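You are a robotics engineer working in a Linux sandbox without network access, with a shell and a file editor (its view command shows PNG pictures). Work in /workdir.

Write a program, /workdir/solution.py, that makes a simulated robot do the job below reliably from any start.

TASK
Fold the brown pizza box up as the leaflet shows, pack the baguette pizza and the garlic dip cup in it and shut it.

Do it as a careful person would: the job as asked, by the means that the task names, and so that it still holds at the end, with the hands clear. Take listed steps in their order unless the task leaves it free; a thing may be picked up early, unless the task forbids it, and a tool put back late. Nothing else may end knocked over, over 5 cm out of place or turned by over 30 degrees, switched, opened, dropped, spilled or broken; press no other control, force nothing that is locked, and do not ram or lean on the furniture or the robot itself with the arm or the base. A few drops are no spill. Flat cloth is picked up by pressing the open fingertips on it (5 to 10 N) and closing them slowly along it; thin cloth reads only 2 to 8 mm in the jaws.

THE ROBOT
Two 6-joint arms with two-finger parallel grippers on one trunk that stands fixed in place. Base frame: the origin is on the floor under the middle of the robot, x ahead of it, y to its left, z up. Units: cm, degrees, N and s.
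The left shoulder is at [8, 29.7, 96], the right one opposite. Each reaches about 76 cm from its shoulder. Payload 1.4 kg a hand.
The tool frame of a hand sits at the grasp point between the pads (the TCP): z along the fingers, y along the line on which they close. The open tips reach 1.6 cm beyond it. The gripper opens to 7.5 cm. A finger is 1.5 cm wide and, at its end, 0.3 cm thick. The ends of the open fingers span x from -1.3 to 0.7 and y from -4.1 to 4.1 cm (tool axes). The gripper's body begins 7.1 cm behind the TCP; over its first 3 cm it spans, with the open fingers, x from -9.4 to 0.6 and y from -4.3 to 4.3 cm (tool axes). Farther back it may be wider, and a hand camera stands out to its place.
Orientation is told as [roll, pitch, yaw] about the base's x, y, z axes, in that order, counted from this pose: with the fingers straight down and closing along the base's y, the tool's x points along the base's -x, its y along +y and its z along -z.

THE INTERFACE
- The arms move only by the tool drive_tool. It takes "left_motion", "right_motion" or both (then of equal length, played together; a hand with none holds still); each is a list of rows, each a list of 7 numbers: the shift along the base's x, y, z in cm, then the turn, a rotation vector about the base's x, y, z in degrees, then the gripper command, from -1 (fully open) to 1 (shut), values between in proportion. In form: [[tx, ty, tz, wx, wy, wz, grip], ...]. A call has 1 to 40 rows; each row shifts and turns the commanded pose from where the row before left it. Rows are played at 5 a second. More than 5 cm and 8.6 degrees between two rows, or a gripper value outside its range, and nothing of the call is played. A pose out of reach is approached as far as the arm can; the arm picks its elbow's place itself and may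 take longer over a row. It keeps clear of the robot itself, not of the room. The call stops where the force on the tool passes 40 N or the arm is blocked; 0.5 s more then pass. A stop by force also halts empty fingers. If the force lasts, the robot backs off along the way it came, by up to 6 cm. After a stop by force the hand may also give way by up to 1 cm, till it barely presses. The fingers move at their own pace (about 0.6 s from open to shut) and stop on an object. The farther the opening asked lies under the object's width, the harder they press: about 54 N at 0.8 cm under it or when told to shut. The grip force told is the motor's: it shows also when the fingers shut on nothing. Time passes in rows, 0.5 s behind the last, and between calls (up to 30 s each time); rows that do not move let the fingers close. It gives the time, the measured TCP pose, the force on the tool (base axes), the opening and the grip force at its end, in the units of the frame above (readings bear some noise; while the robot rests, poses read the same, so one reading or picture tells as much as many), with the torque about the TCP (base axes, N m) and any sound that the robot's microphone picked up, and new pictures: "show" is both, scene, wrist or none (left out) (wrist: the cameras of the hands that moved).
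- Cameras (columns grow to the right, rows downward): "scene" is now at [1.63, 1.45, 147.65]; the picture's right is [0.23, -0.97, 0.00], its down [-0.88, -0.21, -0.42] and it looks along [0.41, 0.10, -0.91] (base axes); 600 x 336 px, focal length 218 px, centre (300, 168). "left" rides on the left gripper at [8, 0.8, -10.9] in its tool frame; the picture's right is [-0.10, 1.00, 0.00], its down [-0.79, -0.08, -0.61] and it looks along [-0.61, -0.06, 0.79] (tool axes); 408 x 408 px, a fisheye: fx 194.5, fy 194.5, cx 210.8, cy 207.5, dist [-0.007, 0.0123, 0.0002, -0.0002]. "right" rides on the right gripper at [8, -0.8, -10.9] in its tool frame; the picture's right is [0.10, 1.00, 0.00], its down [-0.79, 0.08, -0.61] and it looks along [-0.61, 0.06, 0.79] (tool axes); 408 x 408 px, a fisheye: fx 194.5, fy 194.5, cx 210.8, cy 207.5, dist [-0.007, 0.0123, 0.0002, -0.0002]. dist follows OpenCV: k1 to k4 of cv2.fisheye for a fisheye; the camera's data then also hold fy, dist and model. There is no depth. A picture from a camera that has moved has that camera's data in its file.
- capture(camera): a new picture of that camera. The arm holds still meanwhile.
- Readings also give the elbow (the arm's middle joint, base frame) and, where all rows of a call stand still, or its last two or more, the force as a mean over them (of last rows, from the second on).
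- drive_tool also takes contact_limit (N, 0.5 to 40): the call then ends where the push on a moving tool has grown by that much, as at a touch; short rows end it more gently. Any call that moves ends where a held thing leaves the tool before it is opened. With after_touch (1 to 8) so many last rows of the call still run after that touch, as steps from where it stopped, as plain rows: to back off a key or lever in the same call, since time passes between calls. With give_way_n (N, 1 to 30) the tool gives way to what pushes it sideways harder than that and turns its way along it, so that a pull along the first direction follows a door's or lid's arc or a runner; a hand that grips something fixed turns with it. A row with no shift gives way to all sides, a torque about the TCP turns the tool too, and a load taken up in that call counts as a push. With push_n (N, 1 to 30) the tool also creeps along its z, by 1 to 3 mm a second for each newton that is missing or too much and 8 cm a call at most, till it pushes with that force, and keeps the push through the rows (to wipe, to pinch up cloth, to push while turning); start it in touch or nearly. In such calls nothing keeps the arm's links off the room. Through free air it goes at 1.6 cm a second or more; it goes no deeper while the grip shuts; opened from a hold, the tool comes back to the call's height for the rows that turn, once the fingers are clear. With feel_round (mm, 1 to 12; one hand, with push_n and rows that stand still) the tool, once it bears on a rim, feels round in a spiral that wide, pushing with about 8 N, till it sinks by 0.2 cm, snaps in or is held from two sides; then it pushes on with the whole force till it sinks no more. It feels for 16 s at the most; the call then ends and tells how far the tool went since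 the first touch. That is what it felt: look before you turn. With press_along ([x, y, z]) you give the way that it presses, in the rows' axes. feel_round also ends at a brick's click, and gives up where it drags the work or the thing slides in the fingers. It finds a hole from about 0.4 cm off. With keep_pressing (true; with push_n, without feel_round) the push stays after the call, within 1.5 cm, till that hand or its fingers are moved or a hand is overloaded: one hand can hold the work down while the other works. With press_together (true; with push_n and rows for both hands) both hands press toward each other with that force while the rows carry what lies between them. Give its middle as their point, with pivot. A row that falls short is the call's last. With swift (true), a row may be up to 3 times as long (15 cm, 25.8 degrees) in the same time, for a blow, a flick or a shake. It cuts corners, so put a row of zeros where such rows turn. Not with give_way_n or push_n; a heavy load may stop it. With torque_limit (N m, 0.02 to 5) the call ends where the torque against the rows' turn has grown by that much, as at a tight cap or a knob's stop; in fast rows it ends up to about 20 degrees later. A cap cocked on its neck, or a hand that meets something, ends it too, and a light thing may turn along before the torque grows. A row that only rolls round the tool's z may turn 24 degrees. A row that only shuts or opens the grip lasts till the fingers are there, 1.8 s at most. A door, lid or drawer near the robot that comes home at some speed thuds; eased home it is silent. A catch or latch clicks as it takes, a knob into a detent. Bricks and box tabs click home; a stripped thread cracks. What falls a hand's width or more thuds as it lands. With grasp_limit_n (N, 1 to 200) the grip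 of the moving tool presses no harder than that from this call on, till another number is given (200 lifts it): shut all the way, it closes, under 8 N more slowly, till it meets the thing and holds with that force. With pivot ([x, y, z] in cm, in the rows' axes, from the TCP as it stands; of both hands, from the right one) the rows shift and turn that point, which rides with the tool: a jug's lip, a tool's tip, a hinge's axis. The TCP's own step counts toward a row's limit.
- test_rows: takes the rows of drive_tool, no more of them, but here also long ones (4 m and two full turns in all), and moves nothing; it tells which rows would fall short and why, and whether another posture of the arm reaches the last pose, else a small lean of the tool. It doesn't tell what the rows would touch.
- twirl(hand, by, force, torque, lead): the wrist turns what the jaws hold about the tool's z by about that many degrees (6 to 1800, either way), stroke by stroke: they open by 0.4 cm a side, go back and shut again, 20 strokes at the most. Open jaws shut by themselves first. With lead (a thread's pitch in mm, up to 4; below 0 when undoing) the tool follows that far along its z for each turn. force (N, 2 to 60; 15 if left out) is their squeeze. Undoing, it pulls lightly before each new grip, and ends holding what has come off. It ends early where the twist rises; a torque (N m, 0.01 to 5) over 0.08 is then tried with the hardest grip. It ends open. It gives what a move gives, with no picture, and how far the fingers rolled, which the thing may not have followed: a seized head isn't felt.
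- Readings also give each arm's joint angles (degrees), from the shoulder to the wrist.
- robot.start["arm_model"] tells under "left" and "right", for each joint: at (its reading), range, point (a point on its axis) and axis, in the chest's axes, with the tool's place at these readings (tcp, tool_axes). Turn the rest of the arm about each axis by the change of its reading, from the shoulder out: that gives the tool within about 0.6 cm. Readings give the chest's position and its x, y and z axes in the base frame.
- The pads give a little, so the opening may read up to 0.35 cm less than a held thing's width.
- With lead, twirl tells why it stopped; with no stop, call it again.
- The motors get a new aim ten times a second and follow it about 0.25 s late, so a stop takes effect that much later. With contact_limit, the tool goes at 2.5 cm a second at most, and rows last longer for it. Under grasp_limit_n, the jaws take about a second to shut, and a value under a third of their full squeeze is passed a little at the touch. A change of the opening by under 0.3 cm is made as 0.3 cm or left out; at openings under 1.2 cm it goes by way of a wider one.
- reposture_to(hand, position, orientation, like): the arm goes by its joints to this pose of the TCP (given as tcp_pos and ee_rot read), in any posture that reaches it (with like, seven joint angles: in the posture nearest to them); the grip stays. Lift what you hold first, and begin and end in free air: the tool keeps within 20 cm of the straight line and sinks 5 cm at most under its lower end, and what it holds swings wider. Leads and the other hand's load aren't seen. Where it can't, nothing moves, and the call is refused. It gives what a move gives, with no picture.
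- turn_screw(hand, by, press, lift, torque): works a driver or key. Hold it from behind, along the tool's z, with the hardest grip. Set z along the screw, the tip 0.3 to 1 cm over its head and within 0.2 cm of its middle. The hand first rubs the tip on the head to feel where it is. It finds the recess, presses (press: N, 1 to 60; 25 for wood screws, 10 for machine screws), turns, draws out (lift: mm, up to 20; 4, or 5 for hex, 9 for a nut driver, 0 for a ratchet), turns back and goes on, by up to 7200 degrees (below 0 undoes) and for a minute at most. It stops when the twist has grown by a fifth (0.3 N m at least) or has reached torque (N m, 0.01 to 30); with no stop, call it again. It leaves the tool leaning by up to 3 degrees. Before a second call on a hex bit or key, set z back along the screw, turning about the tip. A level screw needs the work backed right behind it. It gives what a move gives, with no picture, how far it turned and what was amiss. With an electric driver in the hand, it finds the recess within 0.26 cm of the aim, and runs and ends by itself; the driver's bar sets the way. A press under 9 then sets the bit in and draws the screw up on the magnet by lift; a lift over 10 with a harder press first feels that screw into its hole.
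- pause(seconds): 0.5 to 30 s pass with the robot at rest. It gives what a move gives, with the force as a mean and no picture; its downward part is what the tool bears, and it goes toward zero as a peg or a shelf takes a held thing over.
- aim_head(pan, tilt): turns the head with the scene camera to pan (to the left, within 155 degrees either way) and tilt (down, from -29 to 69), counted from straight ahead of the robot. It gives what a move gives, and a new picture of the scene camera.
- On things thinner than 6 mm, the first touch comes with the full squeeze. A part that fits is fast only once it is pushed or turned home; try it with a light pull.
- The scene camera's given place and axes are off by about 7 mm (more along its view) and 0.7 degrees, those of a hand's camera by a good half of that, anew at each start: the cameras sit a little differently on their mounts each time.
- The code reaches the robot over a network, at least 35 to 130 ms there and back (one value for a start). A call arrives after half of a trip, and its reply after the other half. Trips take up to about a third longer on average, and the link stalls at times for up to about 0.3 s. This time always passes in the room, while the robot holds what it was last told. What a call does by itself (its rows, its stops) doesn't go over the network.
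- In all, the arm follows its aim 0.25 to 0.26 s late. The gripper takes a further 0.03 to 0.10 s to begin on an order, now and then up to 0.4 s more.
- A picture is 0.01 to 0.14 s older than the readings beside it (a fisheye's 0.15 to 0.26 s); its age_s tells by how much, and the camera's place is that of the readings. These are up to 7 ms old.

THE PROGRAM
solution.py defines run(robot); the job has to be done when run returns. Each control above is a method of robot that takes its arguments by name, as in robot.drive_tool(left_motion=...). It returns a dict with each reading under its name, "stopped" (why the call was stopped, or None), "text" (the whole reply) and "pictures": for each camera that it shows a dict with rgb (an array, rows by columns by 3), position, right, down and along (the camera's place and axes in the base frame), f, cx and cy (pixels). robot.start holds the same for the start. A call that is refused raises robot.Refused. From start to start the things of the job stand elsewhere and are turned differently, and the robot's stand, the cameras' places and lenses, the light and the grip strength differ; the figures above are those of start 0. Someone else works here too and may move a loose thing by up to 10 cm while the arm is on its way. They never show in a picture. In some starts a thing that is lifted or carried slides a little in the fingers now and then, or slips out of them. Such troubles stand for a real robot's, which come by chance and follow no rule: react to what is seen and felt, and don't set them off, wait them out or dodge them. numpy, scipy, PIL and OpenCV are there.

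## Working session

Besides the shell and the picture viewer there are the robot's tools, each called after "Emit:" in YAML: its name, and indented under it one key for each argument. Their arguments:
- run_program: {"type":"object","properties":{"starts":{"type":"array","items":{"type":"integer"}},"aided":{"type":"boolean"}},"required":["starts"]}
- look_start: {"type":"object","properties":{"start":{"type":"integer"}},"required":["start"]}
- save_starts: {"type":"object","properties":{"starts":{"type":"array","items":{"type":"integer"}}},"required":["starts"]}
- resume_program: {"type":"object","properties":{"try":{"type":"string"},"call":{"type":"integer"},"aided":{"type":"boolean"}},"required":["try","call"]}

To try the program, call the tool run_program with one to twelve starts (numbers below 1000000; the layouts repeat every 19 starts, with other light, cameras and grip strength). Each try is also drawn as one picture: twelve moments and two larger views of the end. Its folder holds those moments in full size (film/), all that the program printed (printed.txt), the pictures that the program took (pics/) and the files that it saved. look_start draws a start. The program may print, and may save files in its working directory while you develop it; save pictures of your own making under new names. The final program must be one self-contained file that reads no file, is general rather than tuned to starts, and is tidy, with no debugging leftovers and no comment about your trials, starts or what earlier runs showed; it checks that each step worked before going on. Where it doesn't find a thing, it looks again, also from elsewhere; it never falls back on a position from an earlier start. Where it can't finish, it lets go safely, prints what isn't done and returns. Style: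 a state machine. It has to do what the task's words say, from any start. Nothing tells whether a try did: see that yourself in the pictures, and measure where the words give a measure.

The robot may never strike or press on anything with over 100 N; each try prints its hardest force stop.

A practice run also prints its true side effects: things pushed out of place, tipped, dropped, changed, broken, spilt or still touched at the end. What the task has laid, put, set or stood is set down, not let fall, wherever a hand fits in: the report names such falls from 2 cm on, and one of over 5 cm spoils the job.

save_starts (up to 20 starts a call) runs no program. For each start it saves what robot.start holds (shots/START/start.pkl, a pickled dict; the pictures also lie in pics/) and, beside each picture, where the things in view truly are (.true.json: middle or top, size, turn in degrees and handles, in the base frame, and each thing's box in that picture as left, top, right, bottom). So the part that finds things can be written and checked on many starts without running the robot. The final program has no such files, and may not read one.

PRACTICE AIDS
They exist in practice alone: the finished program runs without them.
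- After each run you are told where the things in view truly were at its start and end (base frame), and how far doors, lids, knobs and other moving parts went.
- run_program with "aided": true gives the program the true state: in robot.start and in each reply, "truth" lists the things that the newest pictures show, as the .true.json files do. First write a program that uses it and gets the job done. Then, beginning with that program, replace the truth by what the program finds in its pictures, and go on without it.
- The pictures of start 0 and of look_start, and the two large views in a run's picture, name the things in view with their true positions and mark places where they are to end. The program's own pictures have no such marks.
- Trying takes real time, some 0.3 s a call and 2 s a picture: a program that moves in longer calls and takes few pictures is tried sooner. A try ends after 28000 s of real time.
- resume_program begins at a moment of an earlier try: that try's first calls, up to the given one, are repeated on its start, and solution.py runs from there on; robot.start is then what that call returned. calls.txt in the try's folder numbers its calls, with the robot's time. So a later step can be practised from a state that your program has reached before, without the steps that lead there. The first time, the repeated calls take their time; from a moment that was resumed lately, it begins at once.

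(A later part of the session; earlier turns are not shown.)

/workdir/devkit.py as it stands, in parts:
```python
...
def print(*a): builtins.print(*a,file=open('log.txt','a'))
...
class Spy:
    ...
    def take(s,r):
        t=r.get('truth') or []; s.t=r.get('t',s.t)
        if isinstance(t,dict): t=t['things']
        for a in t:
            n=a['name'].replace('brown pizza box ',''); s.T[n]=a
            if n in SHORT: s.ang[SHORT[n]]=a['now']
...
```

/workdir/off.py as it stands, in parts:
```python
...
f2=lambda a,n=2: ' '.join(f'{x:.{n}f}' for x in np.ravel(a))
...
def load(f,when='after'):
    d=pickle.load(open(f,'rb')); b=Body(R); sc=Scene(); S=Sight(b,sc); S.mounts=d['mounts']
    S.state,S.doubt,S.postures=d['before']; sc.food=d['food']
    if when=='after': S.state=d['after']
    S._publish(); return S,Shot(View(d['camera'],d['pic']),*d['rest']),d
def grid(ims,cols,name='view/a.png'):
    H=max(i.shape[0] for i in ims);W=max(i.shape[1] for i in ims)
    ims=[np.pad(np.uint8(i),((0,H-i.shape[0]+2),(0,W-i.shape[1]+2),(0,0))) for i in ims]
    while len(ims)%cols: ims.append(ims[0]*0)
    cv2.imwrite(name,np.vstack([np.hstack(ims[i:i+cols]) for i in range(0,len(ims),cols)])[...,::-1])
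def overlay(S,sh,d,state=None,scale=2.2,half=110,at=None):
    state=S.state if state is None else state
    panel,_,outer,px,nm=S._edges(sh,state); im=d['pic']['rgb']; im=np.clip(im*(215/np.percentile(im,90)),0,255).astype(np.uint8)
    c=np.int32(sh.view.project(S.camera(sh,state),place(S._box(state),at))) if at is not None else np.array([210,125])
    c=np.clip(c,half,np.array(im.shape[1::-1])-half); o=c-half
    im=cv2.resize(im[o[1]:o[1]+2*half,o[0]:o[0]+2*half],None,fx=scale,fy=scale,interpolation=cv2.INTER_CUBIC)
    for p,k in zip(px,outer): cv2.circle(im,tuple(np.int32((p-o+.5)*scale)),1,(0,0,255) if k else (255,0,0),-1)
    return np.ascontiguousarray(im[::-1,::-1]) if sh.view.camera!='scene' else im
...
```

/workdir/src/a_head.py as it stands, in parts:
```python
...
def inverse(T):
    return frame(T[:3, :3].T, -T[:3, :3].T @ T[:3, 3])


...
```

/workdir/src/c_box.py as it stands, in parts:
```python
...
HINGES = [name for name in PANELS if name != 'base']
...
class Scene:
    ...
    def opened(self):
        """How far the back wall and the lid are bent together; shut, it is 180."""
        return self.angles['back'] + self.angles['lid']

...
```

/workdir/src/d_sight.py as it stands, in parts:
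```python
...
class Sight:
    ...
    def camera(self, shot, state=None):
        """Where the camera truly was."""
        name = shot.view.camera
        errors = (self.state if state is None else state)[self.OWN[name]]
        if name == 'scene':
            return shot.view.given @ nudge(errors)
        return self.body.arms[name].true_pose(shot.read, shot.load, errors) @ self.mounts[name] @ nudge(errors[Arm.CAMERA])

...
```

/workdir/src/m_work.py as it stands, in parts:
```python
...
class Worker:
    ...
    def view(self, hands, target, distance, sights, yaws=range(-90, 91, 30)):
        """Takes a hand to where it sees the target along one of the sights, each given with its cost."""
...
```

```bash
cd /workdir; awk '/#367 /,/=== crease_lid/' runs/084_start60/log.txt | grep -vE " see .* ok" | cut -c1-125 | sed 's/|.*tip/tip/; s/; the commanded.*//' | head -48
```

```text
   R r #367 90 70 110 tip -3.5 -9.1 1.5 lean 0 w 0.87 18.2 F -1 -4 1 c 0
   R r #368 89 69 103 tip -3.5 -8.9 1.5 lean 1 w 1.41 2.2 F 0 -1 1 c 0
   R r #369 90 71 110 tip -3.5 -9.1 1.4 lean 0 w 0.87 35.7 F 0 0 8 c 0
   R l #370 90 71 110 tip -1.9 3.6 6.1 lean -19 w 0.0 0.0 F 1 0 -1 c 0
  RIDGE (0, 25) 7
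   R l #371 90 71 110 tip 7.7 -7.4 7.9 lean -21 w 0.0 0.0 F 0 1 1 c 0
   R l #373 90 71 110 tip 6.9 -8.7 5.9 lean -21 w 0.0 0.1 F 0 0 0 c 0
   R l #374 90 71 109 tip 6.8 -8.8 4.7 lean -21 w 0.0 0.0 F -0 -0 25 c 0
   R l #376 90 71 109 tip 8.0 -7.9 7.6 lean -21 w 0.0 0.0 F -2 -0 0 c 0
  RIDGE (0, 31) 7
   R l #377 90 71 109 tip 7.6 -8.0 7.9 lean -14 w 0.0 0.0 F 1 0 1 c 0
   R l #378 90 71 109 tip 7.4 -8.3 8.3 lean -14 w 0.0 0.0 F 1 -0 0 c 0
   R l #380 90 71 109 tip 6.8 -9.1 6.5 lean -14 w 0.0 0.0 F -0 0 2 c 0
   R l #381 90 71 109 tip 6.4 -8.8 4.5 lean -12 w 0.0 0.2 F -1 1 29 c 0
   R l #383 90 72 108 tip 7.3 -8.4 8.0 lean -14 w 0.0 0.0 F 1 0 -1 c 0
  RIDGE (0.35, 31) 7
   R l #384 90 72 108 tip 7.9 -7.6 8.2 lean -21 w 0.0 0.0 F -1 -0 1 c 0
   R l #386 90 72 108 tip 6.6 -8.7 6.1 lean -21 w 0.0 0.1 F 2 0 0 c 0
   R l #387 90 72 108 tip 6.6 -8.6 4.5 lean -21 w 0.0 0.1 F -1 0 28 c 0
   R l #389 90 73 108 tip 7.5 -7.4 8.0 lean -22 w 0.0 0.1 F 0 -1 -1 c 0
  RIDGE (-0.35, 31) 7
   R l #390 90 73 108 tip 7.2 -8.5 8.4 lean -14 w 0.0 0.1 F 1 0 -0 c 0
   R l #392 90 73 108 tip 6.6 -9.5 6.6 lean -14 w 0.0 0.0 F 0 0 1 c 0
   R l #393 90 73 108 tip 6.1 -9.1 4.6 lean -13 w 0.0 0.1 F -0 -1 29 c 0
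   R l #395 90 73 107 tip 7.1 -8.6 8.4 lean -14 w 0.0 0.0 F -2 0 1 c 0
  RIDGE (0, 34) 7
   R l #396 90 73 107 tip 7.1 -8.4 8.5 lean -14 w 0.0 0.0 F 3 -0 -0 c 0
   R l #398 90 73 107 tip 6.5 -9.0 6.6 lean -14 w 0.0 0.1 F 1 -0 0 c 0
   R l #399 90 74 107 tip 5.9 -8.5 4.1 lean -12 w 0.0 0.0 F -1 -1 30 c 0
   R l #401 90 74 106 tip 6.9 -7.9 8.3 lean -14 w 0.0 0.1 F -0 0 -1 c 0
  RIDGE (0.7, 31) 7
   R l #402 90 74 106 tip 7.6 -6.9 8.4 lean -22 w 0.0 0.1 F -1 -1 0 c 0
   R l #404 90 74 106 tip 6.6 -7.9 6.5 lean -21 w 0.0 0.1 F 0 -0 0 c 0
   R l #405 90 74 106 tip 6.4 -6.7 3.2 lean -14 w 0.0 0.0 F -1 -3 28 c 0
  hold: the left hand has slipped off the box
   R l #406 90 74 106 tip 7.6 -7.1 8.1 lean -21 w 0.0 0.0 F -2 -0 -0 c 0
  RIDGE (-0.7, 31) 7
   R l #407 90 74 106 tip 7.3 -8.7 8.2 lean -14 w 0.0 0.1 F 2 -0 0 c 0
   R l #409 90 74 106 tip 6.5 -9.6 6.3 lean -14 w 0.0 0.0 F 0 1 2 c 0
   R l #410 90 74 106 tip 6.1 -9.2 4.4 lean -12 w 0.0 0.0 F -2 1 28 c 0
   R l #412 90 75 106 tip 7.2 -8.8 8.0 lean -14 w 0.0 0.0 F -2 -1 0 c 0
roll_front: the tabs do not click
=== roll_front at #420 t=1080 #420 
   R l #429 90 74 105 tip -2.1 5.8 1.7 lean -21 w 2.09 0.0 F 0 -0 0 c 0
   R l #430 90 74 105 tip -2.3 5.9 0.5 lean -20 w 0.0 0.1 F -2 2 23 c 0
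   R r #431 90 74 105 tip -3.7 -11.5 8.4 lean 45 w 6.0 0.1 F -0 -0 1 c 0
   R l #440 90 74 105 tip -2.1 5.8 1.8 lean -21 w 0.0 0.1 F 0 -1 0 c 0
   R l #441 90 74 105 tip -2.4 5.8 0.5 lean -20 w 0.0 0.2 F -2 4 24 c 0
```

```bash
cd /workdir; awk '/=== crease_lid/,/^crease_lid:/' runs/084_start59/log.txt | grep -E "STROKE|->|felt|!|SLIDE|moved" | cut -c1-125 | sed 's/; the commanded.*//' | tr '\n' ' ' | sed 's/STROKE/\n/g; s/  */ /g' | head -32; echo; awk '/=== shut/,0' runs/084_start61/log.txt | cut -c1-130 | head -30
```

```text
 #336 t822 from 0 end 30 0.0 0.0 -1.0 1.0 inset 1.07 z -0.18 skew -0.3 felt 1.09 -> #339 
 #346 t847 from 1 end 30 0.0 0.0 1.0 1.0 inset 1.09 z -0.07 skew -0.5 felt 0.67 -> #349 
 #356 t871 from 2 end 30 -3.0 0.0 1.0 1.0 inset 1.04 z -0.13 skew -0.5 felt 0.71 -> #359 
 #366 t897 from 1 end 30 3.0 0.0 1.0 1.0 inset 1.04 z -0.07 skew -0.6 felt 0.57 -> #369 wing+=2 
 #376 t920 from 4 end 30 -3.0 0.0 -1.0 1.0 inset 1.11 z -0.12 skew -0.5 felt 0.72 -> #379 wing+=8 
 #386 t943 from 10 end 60 3.0 0.0 -1.0 1.0 inset 2.27 z -0.16 skew 0.0 felt 2.36 -> #389 wing+=25 
 #404 t984 from 26 end 110 3.0 0.0 -1.0 1.0 inset 2.75 z -0.18 skew 0.0 felt 2.80 -> #407 wing+=53 
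 #416 t1006 from 49 end 154 3.0 0.0 -1.0 1.0 inset 4.49 z -0.11 skew 0.0 -> #419 wing+=90 
 #426 t1036 from 0 end 30 0.0 0.0 1.0 1.0 inset 0.86 z 0.03 skew -0.2 felt 1.45 -> #429 
 #438 t1065 from 1 end 30 0.0 0.0 -1.0 1.0 inset 0.93 z -0.05 skew -0.2 felt 1.37 -> #441 
 #450 t1093 from 2 end 30 3.0 0.0 -1.0 1.0 inset 0.87 z -0.05 skew -0.3 felt 1.15 -> #453 
 #462 t1119 from 2 end 30 3.0 0.0 1.0 1.0 inset 1.12 z 0.04 skew -0.1 felt 1.63 -> #465 
 #474 t1147 from 2 end 30 3.0 0.0 -1.0 1.0 inset 1.17 z -0.01 skew -0.4 felt 1.63 -> #477 
 #486 t1176 from 3 end 30 0.0 0.0 -1.0 0.9 inset 1.22 z 0.05 skew -0.7 felt 1.37 #489 ! stopped in row 7 (left hand): the arm was blocked (hand on something outside) -> #489 wing-=5 
 #500 t1206 from 7 end 60 0.0 -15.0 -1.0 0.9 inset 2.44 z 0.05 skew 0.5 felt 2.53 -> #503 
 #514 t1236 from 6 end 60 -3.0 -28.0 -1.0 0.9 inset 2.40 z 0.21 skew 0.6 felt 2.13 -> #517 
 #533 t1286 from 5 end 60 0.0 -15.0 -1.0 0.9 inset 2.34 z 0.10 skew 0.3 felt 2.34 -> #536 SLIDE 37.6 15.3 7.7 -> 39.0 13.0 6.0 #550 box moved 1.2 -1.6 -1.0 
 #557 t1334 from 6 end 60 -3.0 -15.0 -1.0 0.9 inset 2.36 z 0.05 skew 0.4 felt 2.09 -> #560 
 #573 t1369 from 5 end 60 -3.0 -15.0 -1.0 0.9 inset 2.40 z 0.07 skew 0.2 felt 2.30 -> #576 
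 #587 t1399 from 5 end 60 0.0 0.0 -1.0 0.9 inset 2.29 z -0.03 skew 0.0 felt 2.31 -> #590 wing-=23 
 #597 t1423 from 19 end 110 3.0 -28.0 1.0 0.9 inset 2.60 z 0.24 skew 0.0 felt 2.70 -> #600 wing-=38 
 #607 t1444 from 35 end 110 0.0 -28.0 1.0 0.9 inset 2.58 z 0.25 skew 0.0 -> #610 wing-=59 
 #620 t1473 from 57 end 154 0.0 -28.0 1.0 0.9 inset 4.39 z 0.28 skew 0.0 -> #623 wing-=89 
 #630 t1498 from -1 end 30 0.0 0.0 1.0 1.0 inset 1.23 z -0.20 skew -0.3 felt 1.71 -> #633 flap=7 
 #642 t1520 from 4 end 30 0.0 0.0 1.0 1.0 inset 1.26 z -0.20 skew -0.3 felt 1.96 -> #645 flap=8 
 #654 t1542 from 6 end 60 3.0 0.0 1.0 1.0 inset 2.44 z -0.12 skew -0.1 felt 2.57 -> #657 flap=28 
 #664 t1559 from 23 end 110 3.0 0.0 1.0 1.0 inset 2.64 z -0.09 skew 0.0 felt 2.58 -> #667 flap=60 
 #674 t1578 from 57 end 122 3.0 0.0 1.0 1.0 inset 4.43 z -0.06 skew 0.0 -> #677 flap=69 CARRY left baguette 28.0 -9.4 121.5 -> 39.2 15.1 142.2 true 27.5 -9.1 75.3 -59.0 0.0 CARRY right cup 57.8 -10.8 0.0 -> 34.6 9.4 7.3 true 57.3 -10.7 75.4 -122.0 0.0 #754 box moved -0.3 0.7 2.0 #755 box moved 0.2 -0.7 -2.0 
=== shut at #554 t=1392 #554 
  #560 ! left hand out of reach, approached as far as the arm can: row 11 (row 11: joint 4 at its end (1 is at the shou
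  #567 box moved -0.2 0.7 0.0
  #573 see l ok 266 0.81 1.0 -0.3 -0.2 -0.1 lid=85/93~1 top=86/81~0 inner=93/98~0
shut: the arms cannot reach for the next move
  #578 see s ok 314 0.98 0.8 -0.1 -0.2 -0.4 lid=86/93~1 top=86/81~0 inner=93/98~0
=== shut at #578 t=1488 #578 flap=87 lid=93 bear-=92 back=89
shut: the arms cannot reach for the next move
  #581 see s ok 318 0.99 0.8 -0.1 -0.2 -0.3 lid=87/93~1 top=86/81~0 inner=93/98~0
=== shut at #581 t=1508 #581 
=== done at #581 t=1508 #581 
The box is folded, packed and shut.
END t=1508 #581 wing-=89 flap=87 lid=93 bear-=92 back=89 wing+=90 side-=89 bear+=92 side+=89 front=89 fear+=90 top=81 fear-=90 inn
```

```bash
cd /workdir; cat > t.py <<'E'
exec(open('off.py').read())
ims=[]
for d in sorted(glob.glob('runs/076_*')+glob.glob('runs/084_*')):
    fs=sorted(glob.glob(d+'/shot_*.pkl'))[-6:]; out=[]
    for f in fs:
        S,sh,D=load(f)
        if D['ang'].get('lid',0)>85 and D['before'][0][4+HINGES.index('lid')]>60:
            b=D['T']['brown pizza box']; c=inverse(S.scene.box)@S.camera(sh)
            out.append(f"{f[-8:-4]}{sh.view.camera[0]} {S.scene.opened():.0f} eye {f2(c[:3,3],0)}")
            if d.endswith(('084_start61','076_start26')) and sh.view.camera!='scene': ims+= [overlay(S,sh,D,at=[0,0,3],half=130,scale=1.8)]
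    print(d[5:],' | '.join(out))
grid(ims[:4],2)
E
python3 t.py
```

```text
076_start19 0630l 178 eye -10 12 21
076_start21 0761l 177 eye -9 12 22
076_start22 0842l 177 eye -9 14 22
076_start24 0585l 179 eye -14 1 22
076_start26 0635l 174 eye -15 2 22 | 0640s 175 eye -38 -14 73 | 0643s 176 eye -38 -14 73
076_start27 0614l 177 eye 1 16 21
076_start29 0799l 177 eye -9 13 22
076_start32 0769l 178 eye -9 13 22
076_start53 0690l 177 eye -7 15 22
076_start54 0655l 175 eye -14 3 22
076_start55 0622l 177 eye -9 12 22
076_start56 0643l 178 eye -10 12 22
084_start59 0760l 175 eye -15 3 22
084_start60 0814l 177 eye -8 12 21
084_start61 0573l 174 eye -15 2 22 | 0578s 175 eye -39 -15 75 | 0581s 176 eye -39 -15 75
084_start62 0605l 177 eye -0 16 21
084_start63 0581l 178 eye -10 12 21
084_start64 
084_start65 0614l 177 eye -9 13 21
084_start66 0578l 176 eye -10 11 22
084_start67 0646l 177 eye -10 13 22
084_start68 0620l 177 eye -9 12 22
084_start69 
084_start70 0554l 176 eye 0 15 22
```

View /workdir/view/a.png

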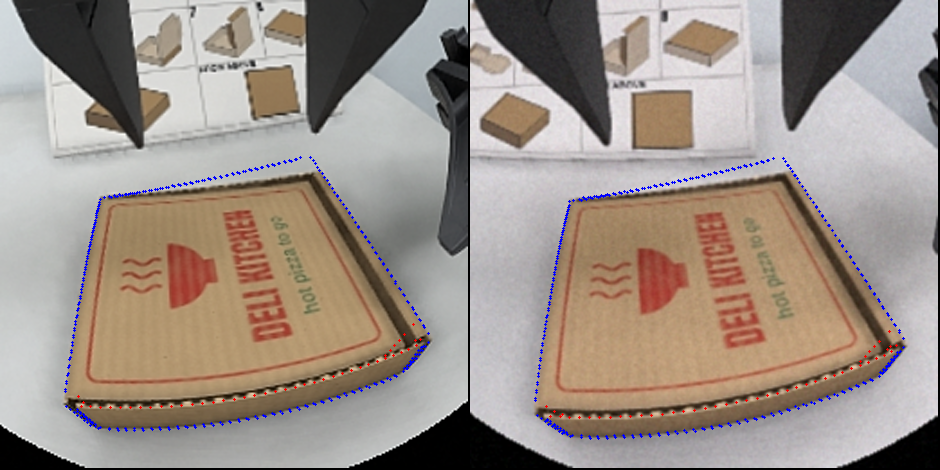

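```bash
cd /workdir; for d in runs/076_* runs/084_*; do echo "$(basename $d | sed s/start//): $(grep -E " held [lr]|held thing" $d/log.txt | grep -vE "^$" | awk '/ held [lr]/{printf "%s/%s z%s%s ", $4,$5,$12,(($14>3)?" TILT"$14:"")}' )"; done | cut -c1-220; grep -E -B3 -A3 "not in the fingers" runs/084_start62/log.txt runs/076_start54/log.txt -h | cut -c1-120
```

```text
076_19: 4.34/5.3 z75.3 4.34/5.2 z76.6 4.31/5.7 z75.3 4.31/6.1 z75.6 4.31/5.4 z76.7 5.04/7.1 z75.5 5.04/7.0 z80.0 
076_21: 4.31/5.5 z75.3 4.31/5.4 z76.8 4.49/3.3 z75.3 4.49/3.6 z77.6 5.08/7.2 z75.5 5.12/5.2 z80.5 
076_22: 4.24/1.9 z75.3 4.26/0.0 z75.3 4.16/1.1 z75.3 4.2/0.8 z75.3 4.12/1.3 z75.3 4.12/0.8 z80.3 5.09/6.2 z75.5 5.09/6.7 z76.7 5.07/7.0 z75.5 5.07/7.1 z80.2 
076_24: 4.32/5.9 z75.4 4.32/6.3 z76.7 4.32/5.8 z75.3 4.32/6.4 z76.5 5.06/7.4 z75.5 5.06/6.9 z79.9 
076_26: 4.32/5.7 z75.3 4.32/5.4 z76.7 4.32/4.8 z75.3 4.32/5.0 z76.5 5.04/7.2 z75.5 5.04/6.8 z80.6 
076_27: 4.26/5.3 z75.3 4.26/5.4 z76.9 5.18/3.6 z75.5 5.18/3.5 z80.6 
076_29: 4.28/4.1 z75.3 4.28/4.0 z80.7 5.16/3.7 z75.5 5.16/3.0 z77.0 
076_32: 4.28/4.9 z75.3 4.28/3.7 z77.0 4.42/3.5 z75.3 4.42/3.1 z78.8 5.17/4.3 z75.5 5.17/3.0 z80.7 
076_53: 4.33/5.6 z75.3 4.29/5.7 z76.8 5.05/7.8 z75.5 5.05/6.8 z77.1 4.48/3.6 z75.3 4.48/3.8 z77.4 5.09/7.6 z75.5 5.09/7.3 z80.2 
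076_54: 5.05/7.4 z75.5 5.05/7.5 z77.4 4.26/5.9 z75.3 4.26/5.8 z76.6 4.38/3.8 z75.3 4.12/0.0 z75.3 4.29/5.6 z75.3 4.29/4.7 z76.8 5.13/6.9 z75.5 5.13/7.4 z80.5 
076_55: 4.34/4.8 z75.3 4.34/4.4 z76.9 4.3/5.0 z75.3 4.3/4.8 z79.8 5.17/3.1 z75.5 5.19/4.2 z80.0 TILT7.0 
076_56: 4.32/4.8 z75.3 4.32/4.9 z80.1 5.16/3.7 z75.5 5.16/3.7 z77.2 
084_59: 4.5/3.8 z75.3 4.5/3.3 z76.7 4.5/3.4 z75.3 4.5/3.9 z77.5 5.16/4.0 z75.5 5.16/4.5 z80.5 
084_60: 4.48/3.3 z75.3 4.48/3.1 z80.5 5.17/6.5 z75.5 5.17/5.8 z80.7 
084_61: 4.51/3.0 z75.3 4.51/3.0 z76.4 4.43/3.7 z75.3 4.43/3.8 z77.0 5.05/7.9 z75.5 5.05/8.0 z80.2 
084_62: 4.75/2.2 z75.4 4.24/2.5 z75.3 4.2/0.1 z75.3 4.5/3.2 z75.3 4.5/3.3 z76.4 4.48/2.7 z75.3 4.48/3.5 z77.0 5.11/6.9 z75.5 5.11/6.8 z80.0 
084_63: 4.52/3.2 z75.3 4.52/3.2 z76.6 4.52/3.7 z75.3 4.52/3.7 z76.7 5.17/4.1 z75.5 5.17/3.5 z80.4 
084_64: 4.5/3.6 z75.3 4.5/3.7 z77.0 4.52/3.4 z75.3 4.39/2.9 z75.9 5.1/7.3 z75.5 5.1/7.7 z80.5 
084_65: 4.51/2.9 z75.3 4.51/2.8 z76.8 5.09/6.0 z75.5 5.09/6.1 z80.2 
084_66: 4.5/3.9 z75.3 4.5/2.9 z76.7 4.5/3.4 z75.3 4.5/3.0 z81.0 5.12/6.4 z75.5 5.12/6.7 z79.3 
084_67: 4.49/4.2 z75.3 4.49/3.6 z80.2 5.2/4.7 z75.5 5.2/4.1 z79.5 
084_68: 4.67/2.6 z75.3 4.67/2.6 z76.3 4.49/4.1 z75.3 4.49/4.3 z77.2 4.93/6.8 z75.5 4.93/6.7 z79.7 
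084_69: 4.53/4.0 z75.3 4.53/3.6 z76.2 
084_70: 4.5/2.6 z75.3 4.5/3.4 z76.7 4.5/3.1 z75.3 4.5/3.2 z80.9 5.17/3.3 z75.5 5.17/2.9 z79.2 
  #31 ! stopped in row 8 (right hand): the held thing left the tool; the commanded pose is now the measured one
  #31 held right 4.24 2.5 0.3 -0.1 -1.0 true 47.5 -9.0 75.3 157.0 0.0
  #32 held right 4.2 0.1 0.3 -0.0 -1.0 true 47.5 -9.0 75.3 158.0 0.0
make_room: the baguette is not in the fingers
=== make_room at #37 t=95 #37 
SLIDE 47.1 13.2 -16.6 -> 40.0 15.0 2.0
  #39 food baguette  47.5 -8.9 157.5 true 47.5 -9.0 75.3 158.0 0.0
--
  #598 held right 4.38 3.8 0.4 0.2 -0.9 true 56.7 -10.4 75.3 28.0 0.0
  #599 ! stopped in row 17 (right hand): the held thing left the tool; the commanded pose is now the measured one
  #599 held right 4.12 0.0 0.4 0.3 -0.9 true 49.7 -0.9 75.3 39.0 0.0
pack: the baguette is not in the fingers
=== pack at #604 t=1455 #604 
  #606 food baguette  49.7 -0.8 39.0 true 49.7 -0.9 75.3 39.0 0.0
CARRY right baguette 49.7 -0.8 39.0 -> 39.4 16.5 52.6 true 49.7 -0.9 75.3 39.0 0.0
```

```bash
cd /workdir; cat > t.py <<'E'
import glob,re,collections
C=collections.defaultdict(list)
for d in sorted(glob.glob('runs/072_*')+glob.glob('runs/076_*')+glob.glob('runs/084_*')):
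    step=None; cur=None
    for l in open(d+'/log.txt'):
        if l.startswith('==='): step=l.split()[1]
        m=re.match(r'STROKE #(\d+) t\d+ from (-?\d+) end (\d+) (\S+) (\S+) (\S+) (\S+) inset (\S+) z (\S+)',l)
        if m: cur=[float(x) for x in m.groups()]; felt=None
        elif l.startswith('  felt') and cur: felt=float(l.split()[1])
        elif l.startswith('  ->') and cur:
            a=[float(v) for k,v in re.findall(r'(\S+)=(-?\d+)',l) if 'ear' not in k]
            b=cur[1]
            if step in('raise_sides','crease_lid') and b<11:
                new=max(a) if a else b
                ok=new>=(4.5 if cur[2]<31 else 15)
                C[step,'flat' if cur[2]<31 else '5-7' if b<7.5 else '8-10',abs(cur[4]),cur[6]].append(ok)
                if cur[2]<31 and felt: C[step,'felt',round(felt*3)/3*1//.01*.01,0].append(ok)
            cur=None
for k in sorted(C): print(k,sum(C[k]),'/',len(C[k]))
E
python3 t.py
```

```text
('crease_lid', '5-7', 0.0, 0.9) 16 / 16
('crease_lid', '5-7', 0.0, 1.0) 25 / 25
('crease_lid', '5-7', 15.0, 0.9) 3 / 12
('crease_lid', '5-7', 15.0, 1.0) 7 / 9
('crease_lid', '5-7', 28.0, 0.9) 0 / 3
('crease_lid', '8-10', 0.0, 0.9) 2 / 2
('crease_lid', '8-10', 0.0, 1.0) 22 / 22
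('crease_lid', '8-10', 15.0, 1.0) 1 / 1
('crease_lid', '8-10', 28.0, 0.9) 1 / 1
('crease_lid', '8-10', 28.0, 1.0) 1 / 1
('crease_lid', 'felt', -0.34, 0) 0 / 1
('crease_lid', 'felt', 0.0, 0) 0 / 2
('crease_lid', 'felt', 0.33, 0) 10 / 13
('crease_lid', 'felt', 0.66, 0) 12 / 24
('crease_lid', 'felt', 0.99, 0) 26 / 34
('crease_lid', 'felt', 1.33, 0) 25 / 39
('crease_lid', 'felt', 1.6600000000000001, 0) 12 / 24
('crease_lid', 'felt', 1.99, 0) 6 / 8
('crease_lid', 'flat', 0.0, 0.9) 2 / 2
('crease_lid', 'flat', 0.0, 1.0) 89 / 146
('raise_sides', '5-7', 0.0, 1.0) 6 / 7
('raise_sides', '5-7', 15.0, 1.0) 1 / 4
('raise_sides', '8-10', 0.0, 0.9) 4 / 4
('raise_sides', '8-10', 0.0, 1.0) 31 / 31
('raise_sides', '8-10', 15.0, 1.0) 5 / 5
('raise_sides', '8-10', 28.0, 1.0) 1 / 1
('raise_sides', 'felt', 0.33, 0) 2 / 2
('raise_sides', 'felt', 0.66, 0) 19 / 20
('raise_sides', 'felt', 0.99, 0) 35 / 36
('raise_sides', 'felt', 1.33, 0) 12 / 14
('raise_sides', 'felt', 1.6600000000000001, 0) 2 / 3
('raise_sides', 'felt', 1.99, 0) 0 / 4
('raise_sides', 'flat', 0.0, 1.0) 70 / 80
```

```bash
cd /workdir && ls && wc -l src/*.py && cat mk.sh && cat ed.py && cat S && cat M
```

```text
L
M
S
cal.pkl
cal1.py
cal2.py
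cal3.py
cal4.py
crop.py
dev.py
devkit.py
e.py
ed.py
errors.pkl
fmap.py
fmap2.py
g.py
kin.py
lib.py
mk.sh
mock.py
mock2.py
model.py
off.py
old
pics
plan_dev.py
r.py
runs
sheet.py
shots
solution.py
src
st.py
start0
t.py
t2.py
view
vis_dev.py
x.py
x1.py
x2.py
x3.py
    76 src/a_head.py
   237 src/b_arm.py
   139 src/c_box.py
   359 src/d_sight.py
   116 src/e_bench.py
   240 src/f_moves.py
   109 src/g_fold.py
    63 src/h_ears.py
    94 src/i_front.py
   109 src/j_lid.py
    51 src/k_food.py
   107 src/l_layout.py
   307 src/m_work.py
   277 src/n_folder.py
   132 src/p_job.py
  2416 total
#!/bin/sh
cat src/*.py devkit.py "$@" > solution.py && python3 -c "import solution"
import glob as _g
def _f(f): return _g.glob('src/'+f+'*')[0]
def sub(f,a,b,n=1):
    s=open(_f(f)).read(); assert s.count(a)>=1,(f,a); open(_f(f),'w').write(s.replace(a,b) if n==0 else s.replace(a,b,n))
def cut(f,a,b,new):
    s=open(_f(f)).read(); i=s.index(a); j=s.index(b,i) if b else len(s); open(_f(f),'w').write(s[:i]+new+s[j:])
#!/usr/bin/env python3
import sys,glob,re,os
run=sys.argv[1] if len(sys.argv)>1 else sorted(os.listdir('runs'))[-1][:3]
for d in sorted(glob.glob(f'runs/{run}_*'),key=lambda s:int(s.split('start')[1])):
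    L=open(d+'/log.txt').read().split('\n'); out=[]; sliding=False; n=0; e=0
    for l in L:
        if l.startswith('SLIDE'): sliding=True
        if l.startswith('  slid '): sliding=False
        n+=l.startswith('STROKE'); e+=l.startswith('EAR')
        if l.startswith('==='):
            sliding=False
            if n: out.append(f'{n}s'); n=0
        elif re.match(r'[a-z_]+: ',l) or l.startswith(('CRASH','Not done')): out.append('\n    '+l[:230])
        elif l.startswith('END'): out.append('\n    '+re.sub(r' (side|fear|bear|front|top|inner)\S*','',l))
        elif 'box moved' in l and not sliding:
            v=[abs(float(x)) for x in l.split()[3:]]
            if max(v[:2])>1.5 or v[2]>5: out.append('['+l.strip()+']')
        elif ' ! ' in l and 'heard: click' not in l and 'held thing' not in l: out.append('['+l.strip()[:60]+']')
    print(d[5:],' '.join(out))
#!/bin/sh
export OMP_NUM_THREADS=1 OPENBLAS_NUM_THREADS=1
python3 mock.py $1 0 2 4 6 8 10 12 14 16 18 > /tmp/m0 2>&1 & python3 mock.py $1 1 3 5 7 9 11 13 15 17 > /tmp/m1 2>&1; wait; cat /tmp/m0 /tmp/m1 | cut -c1-260
```

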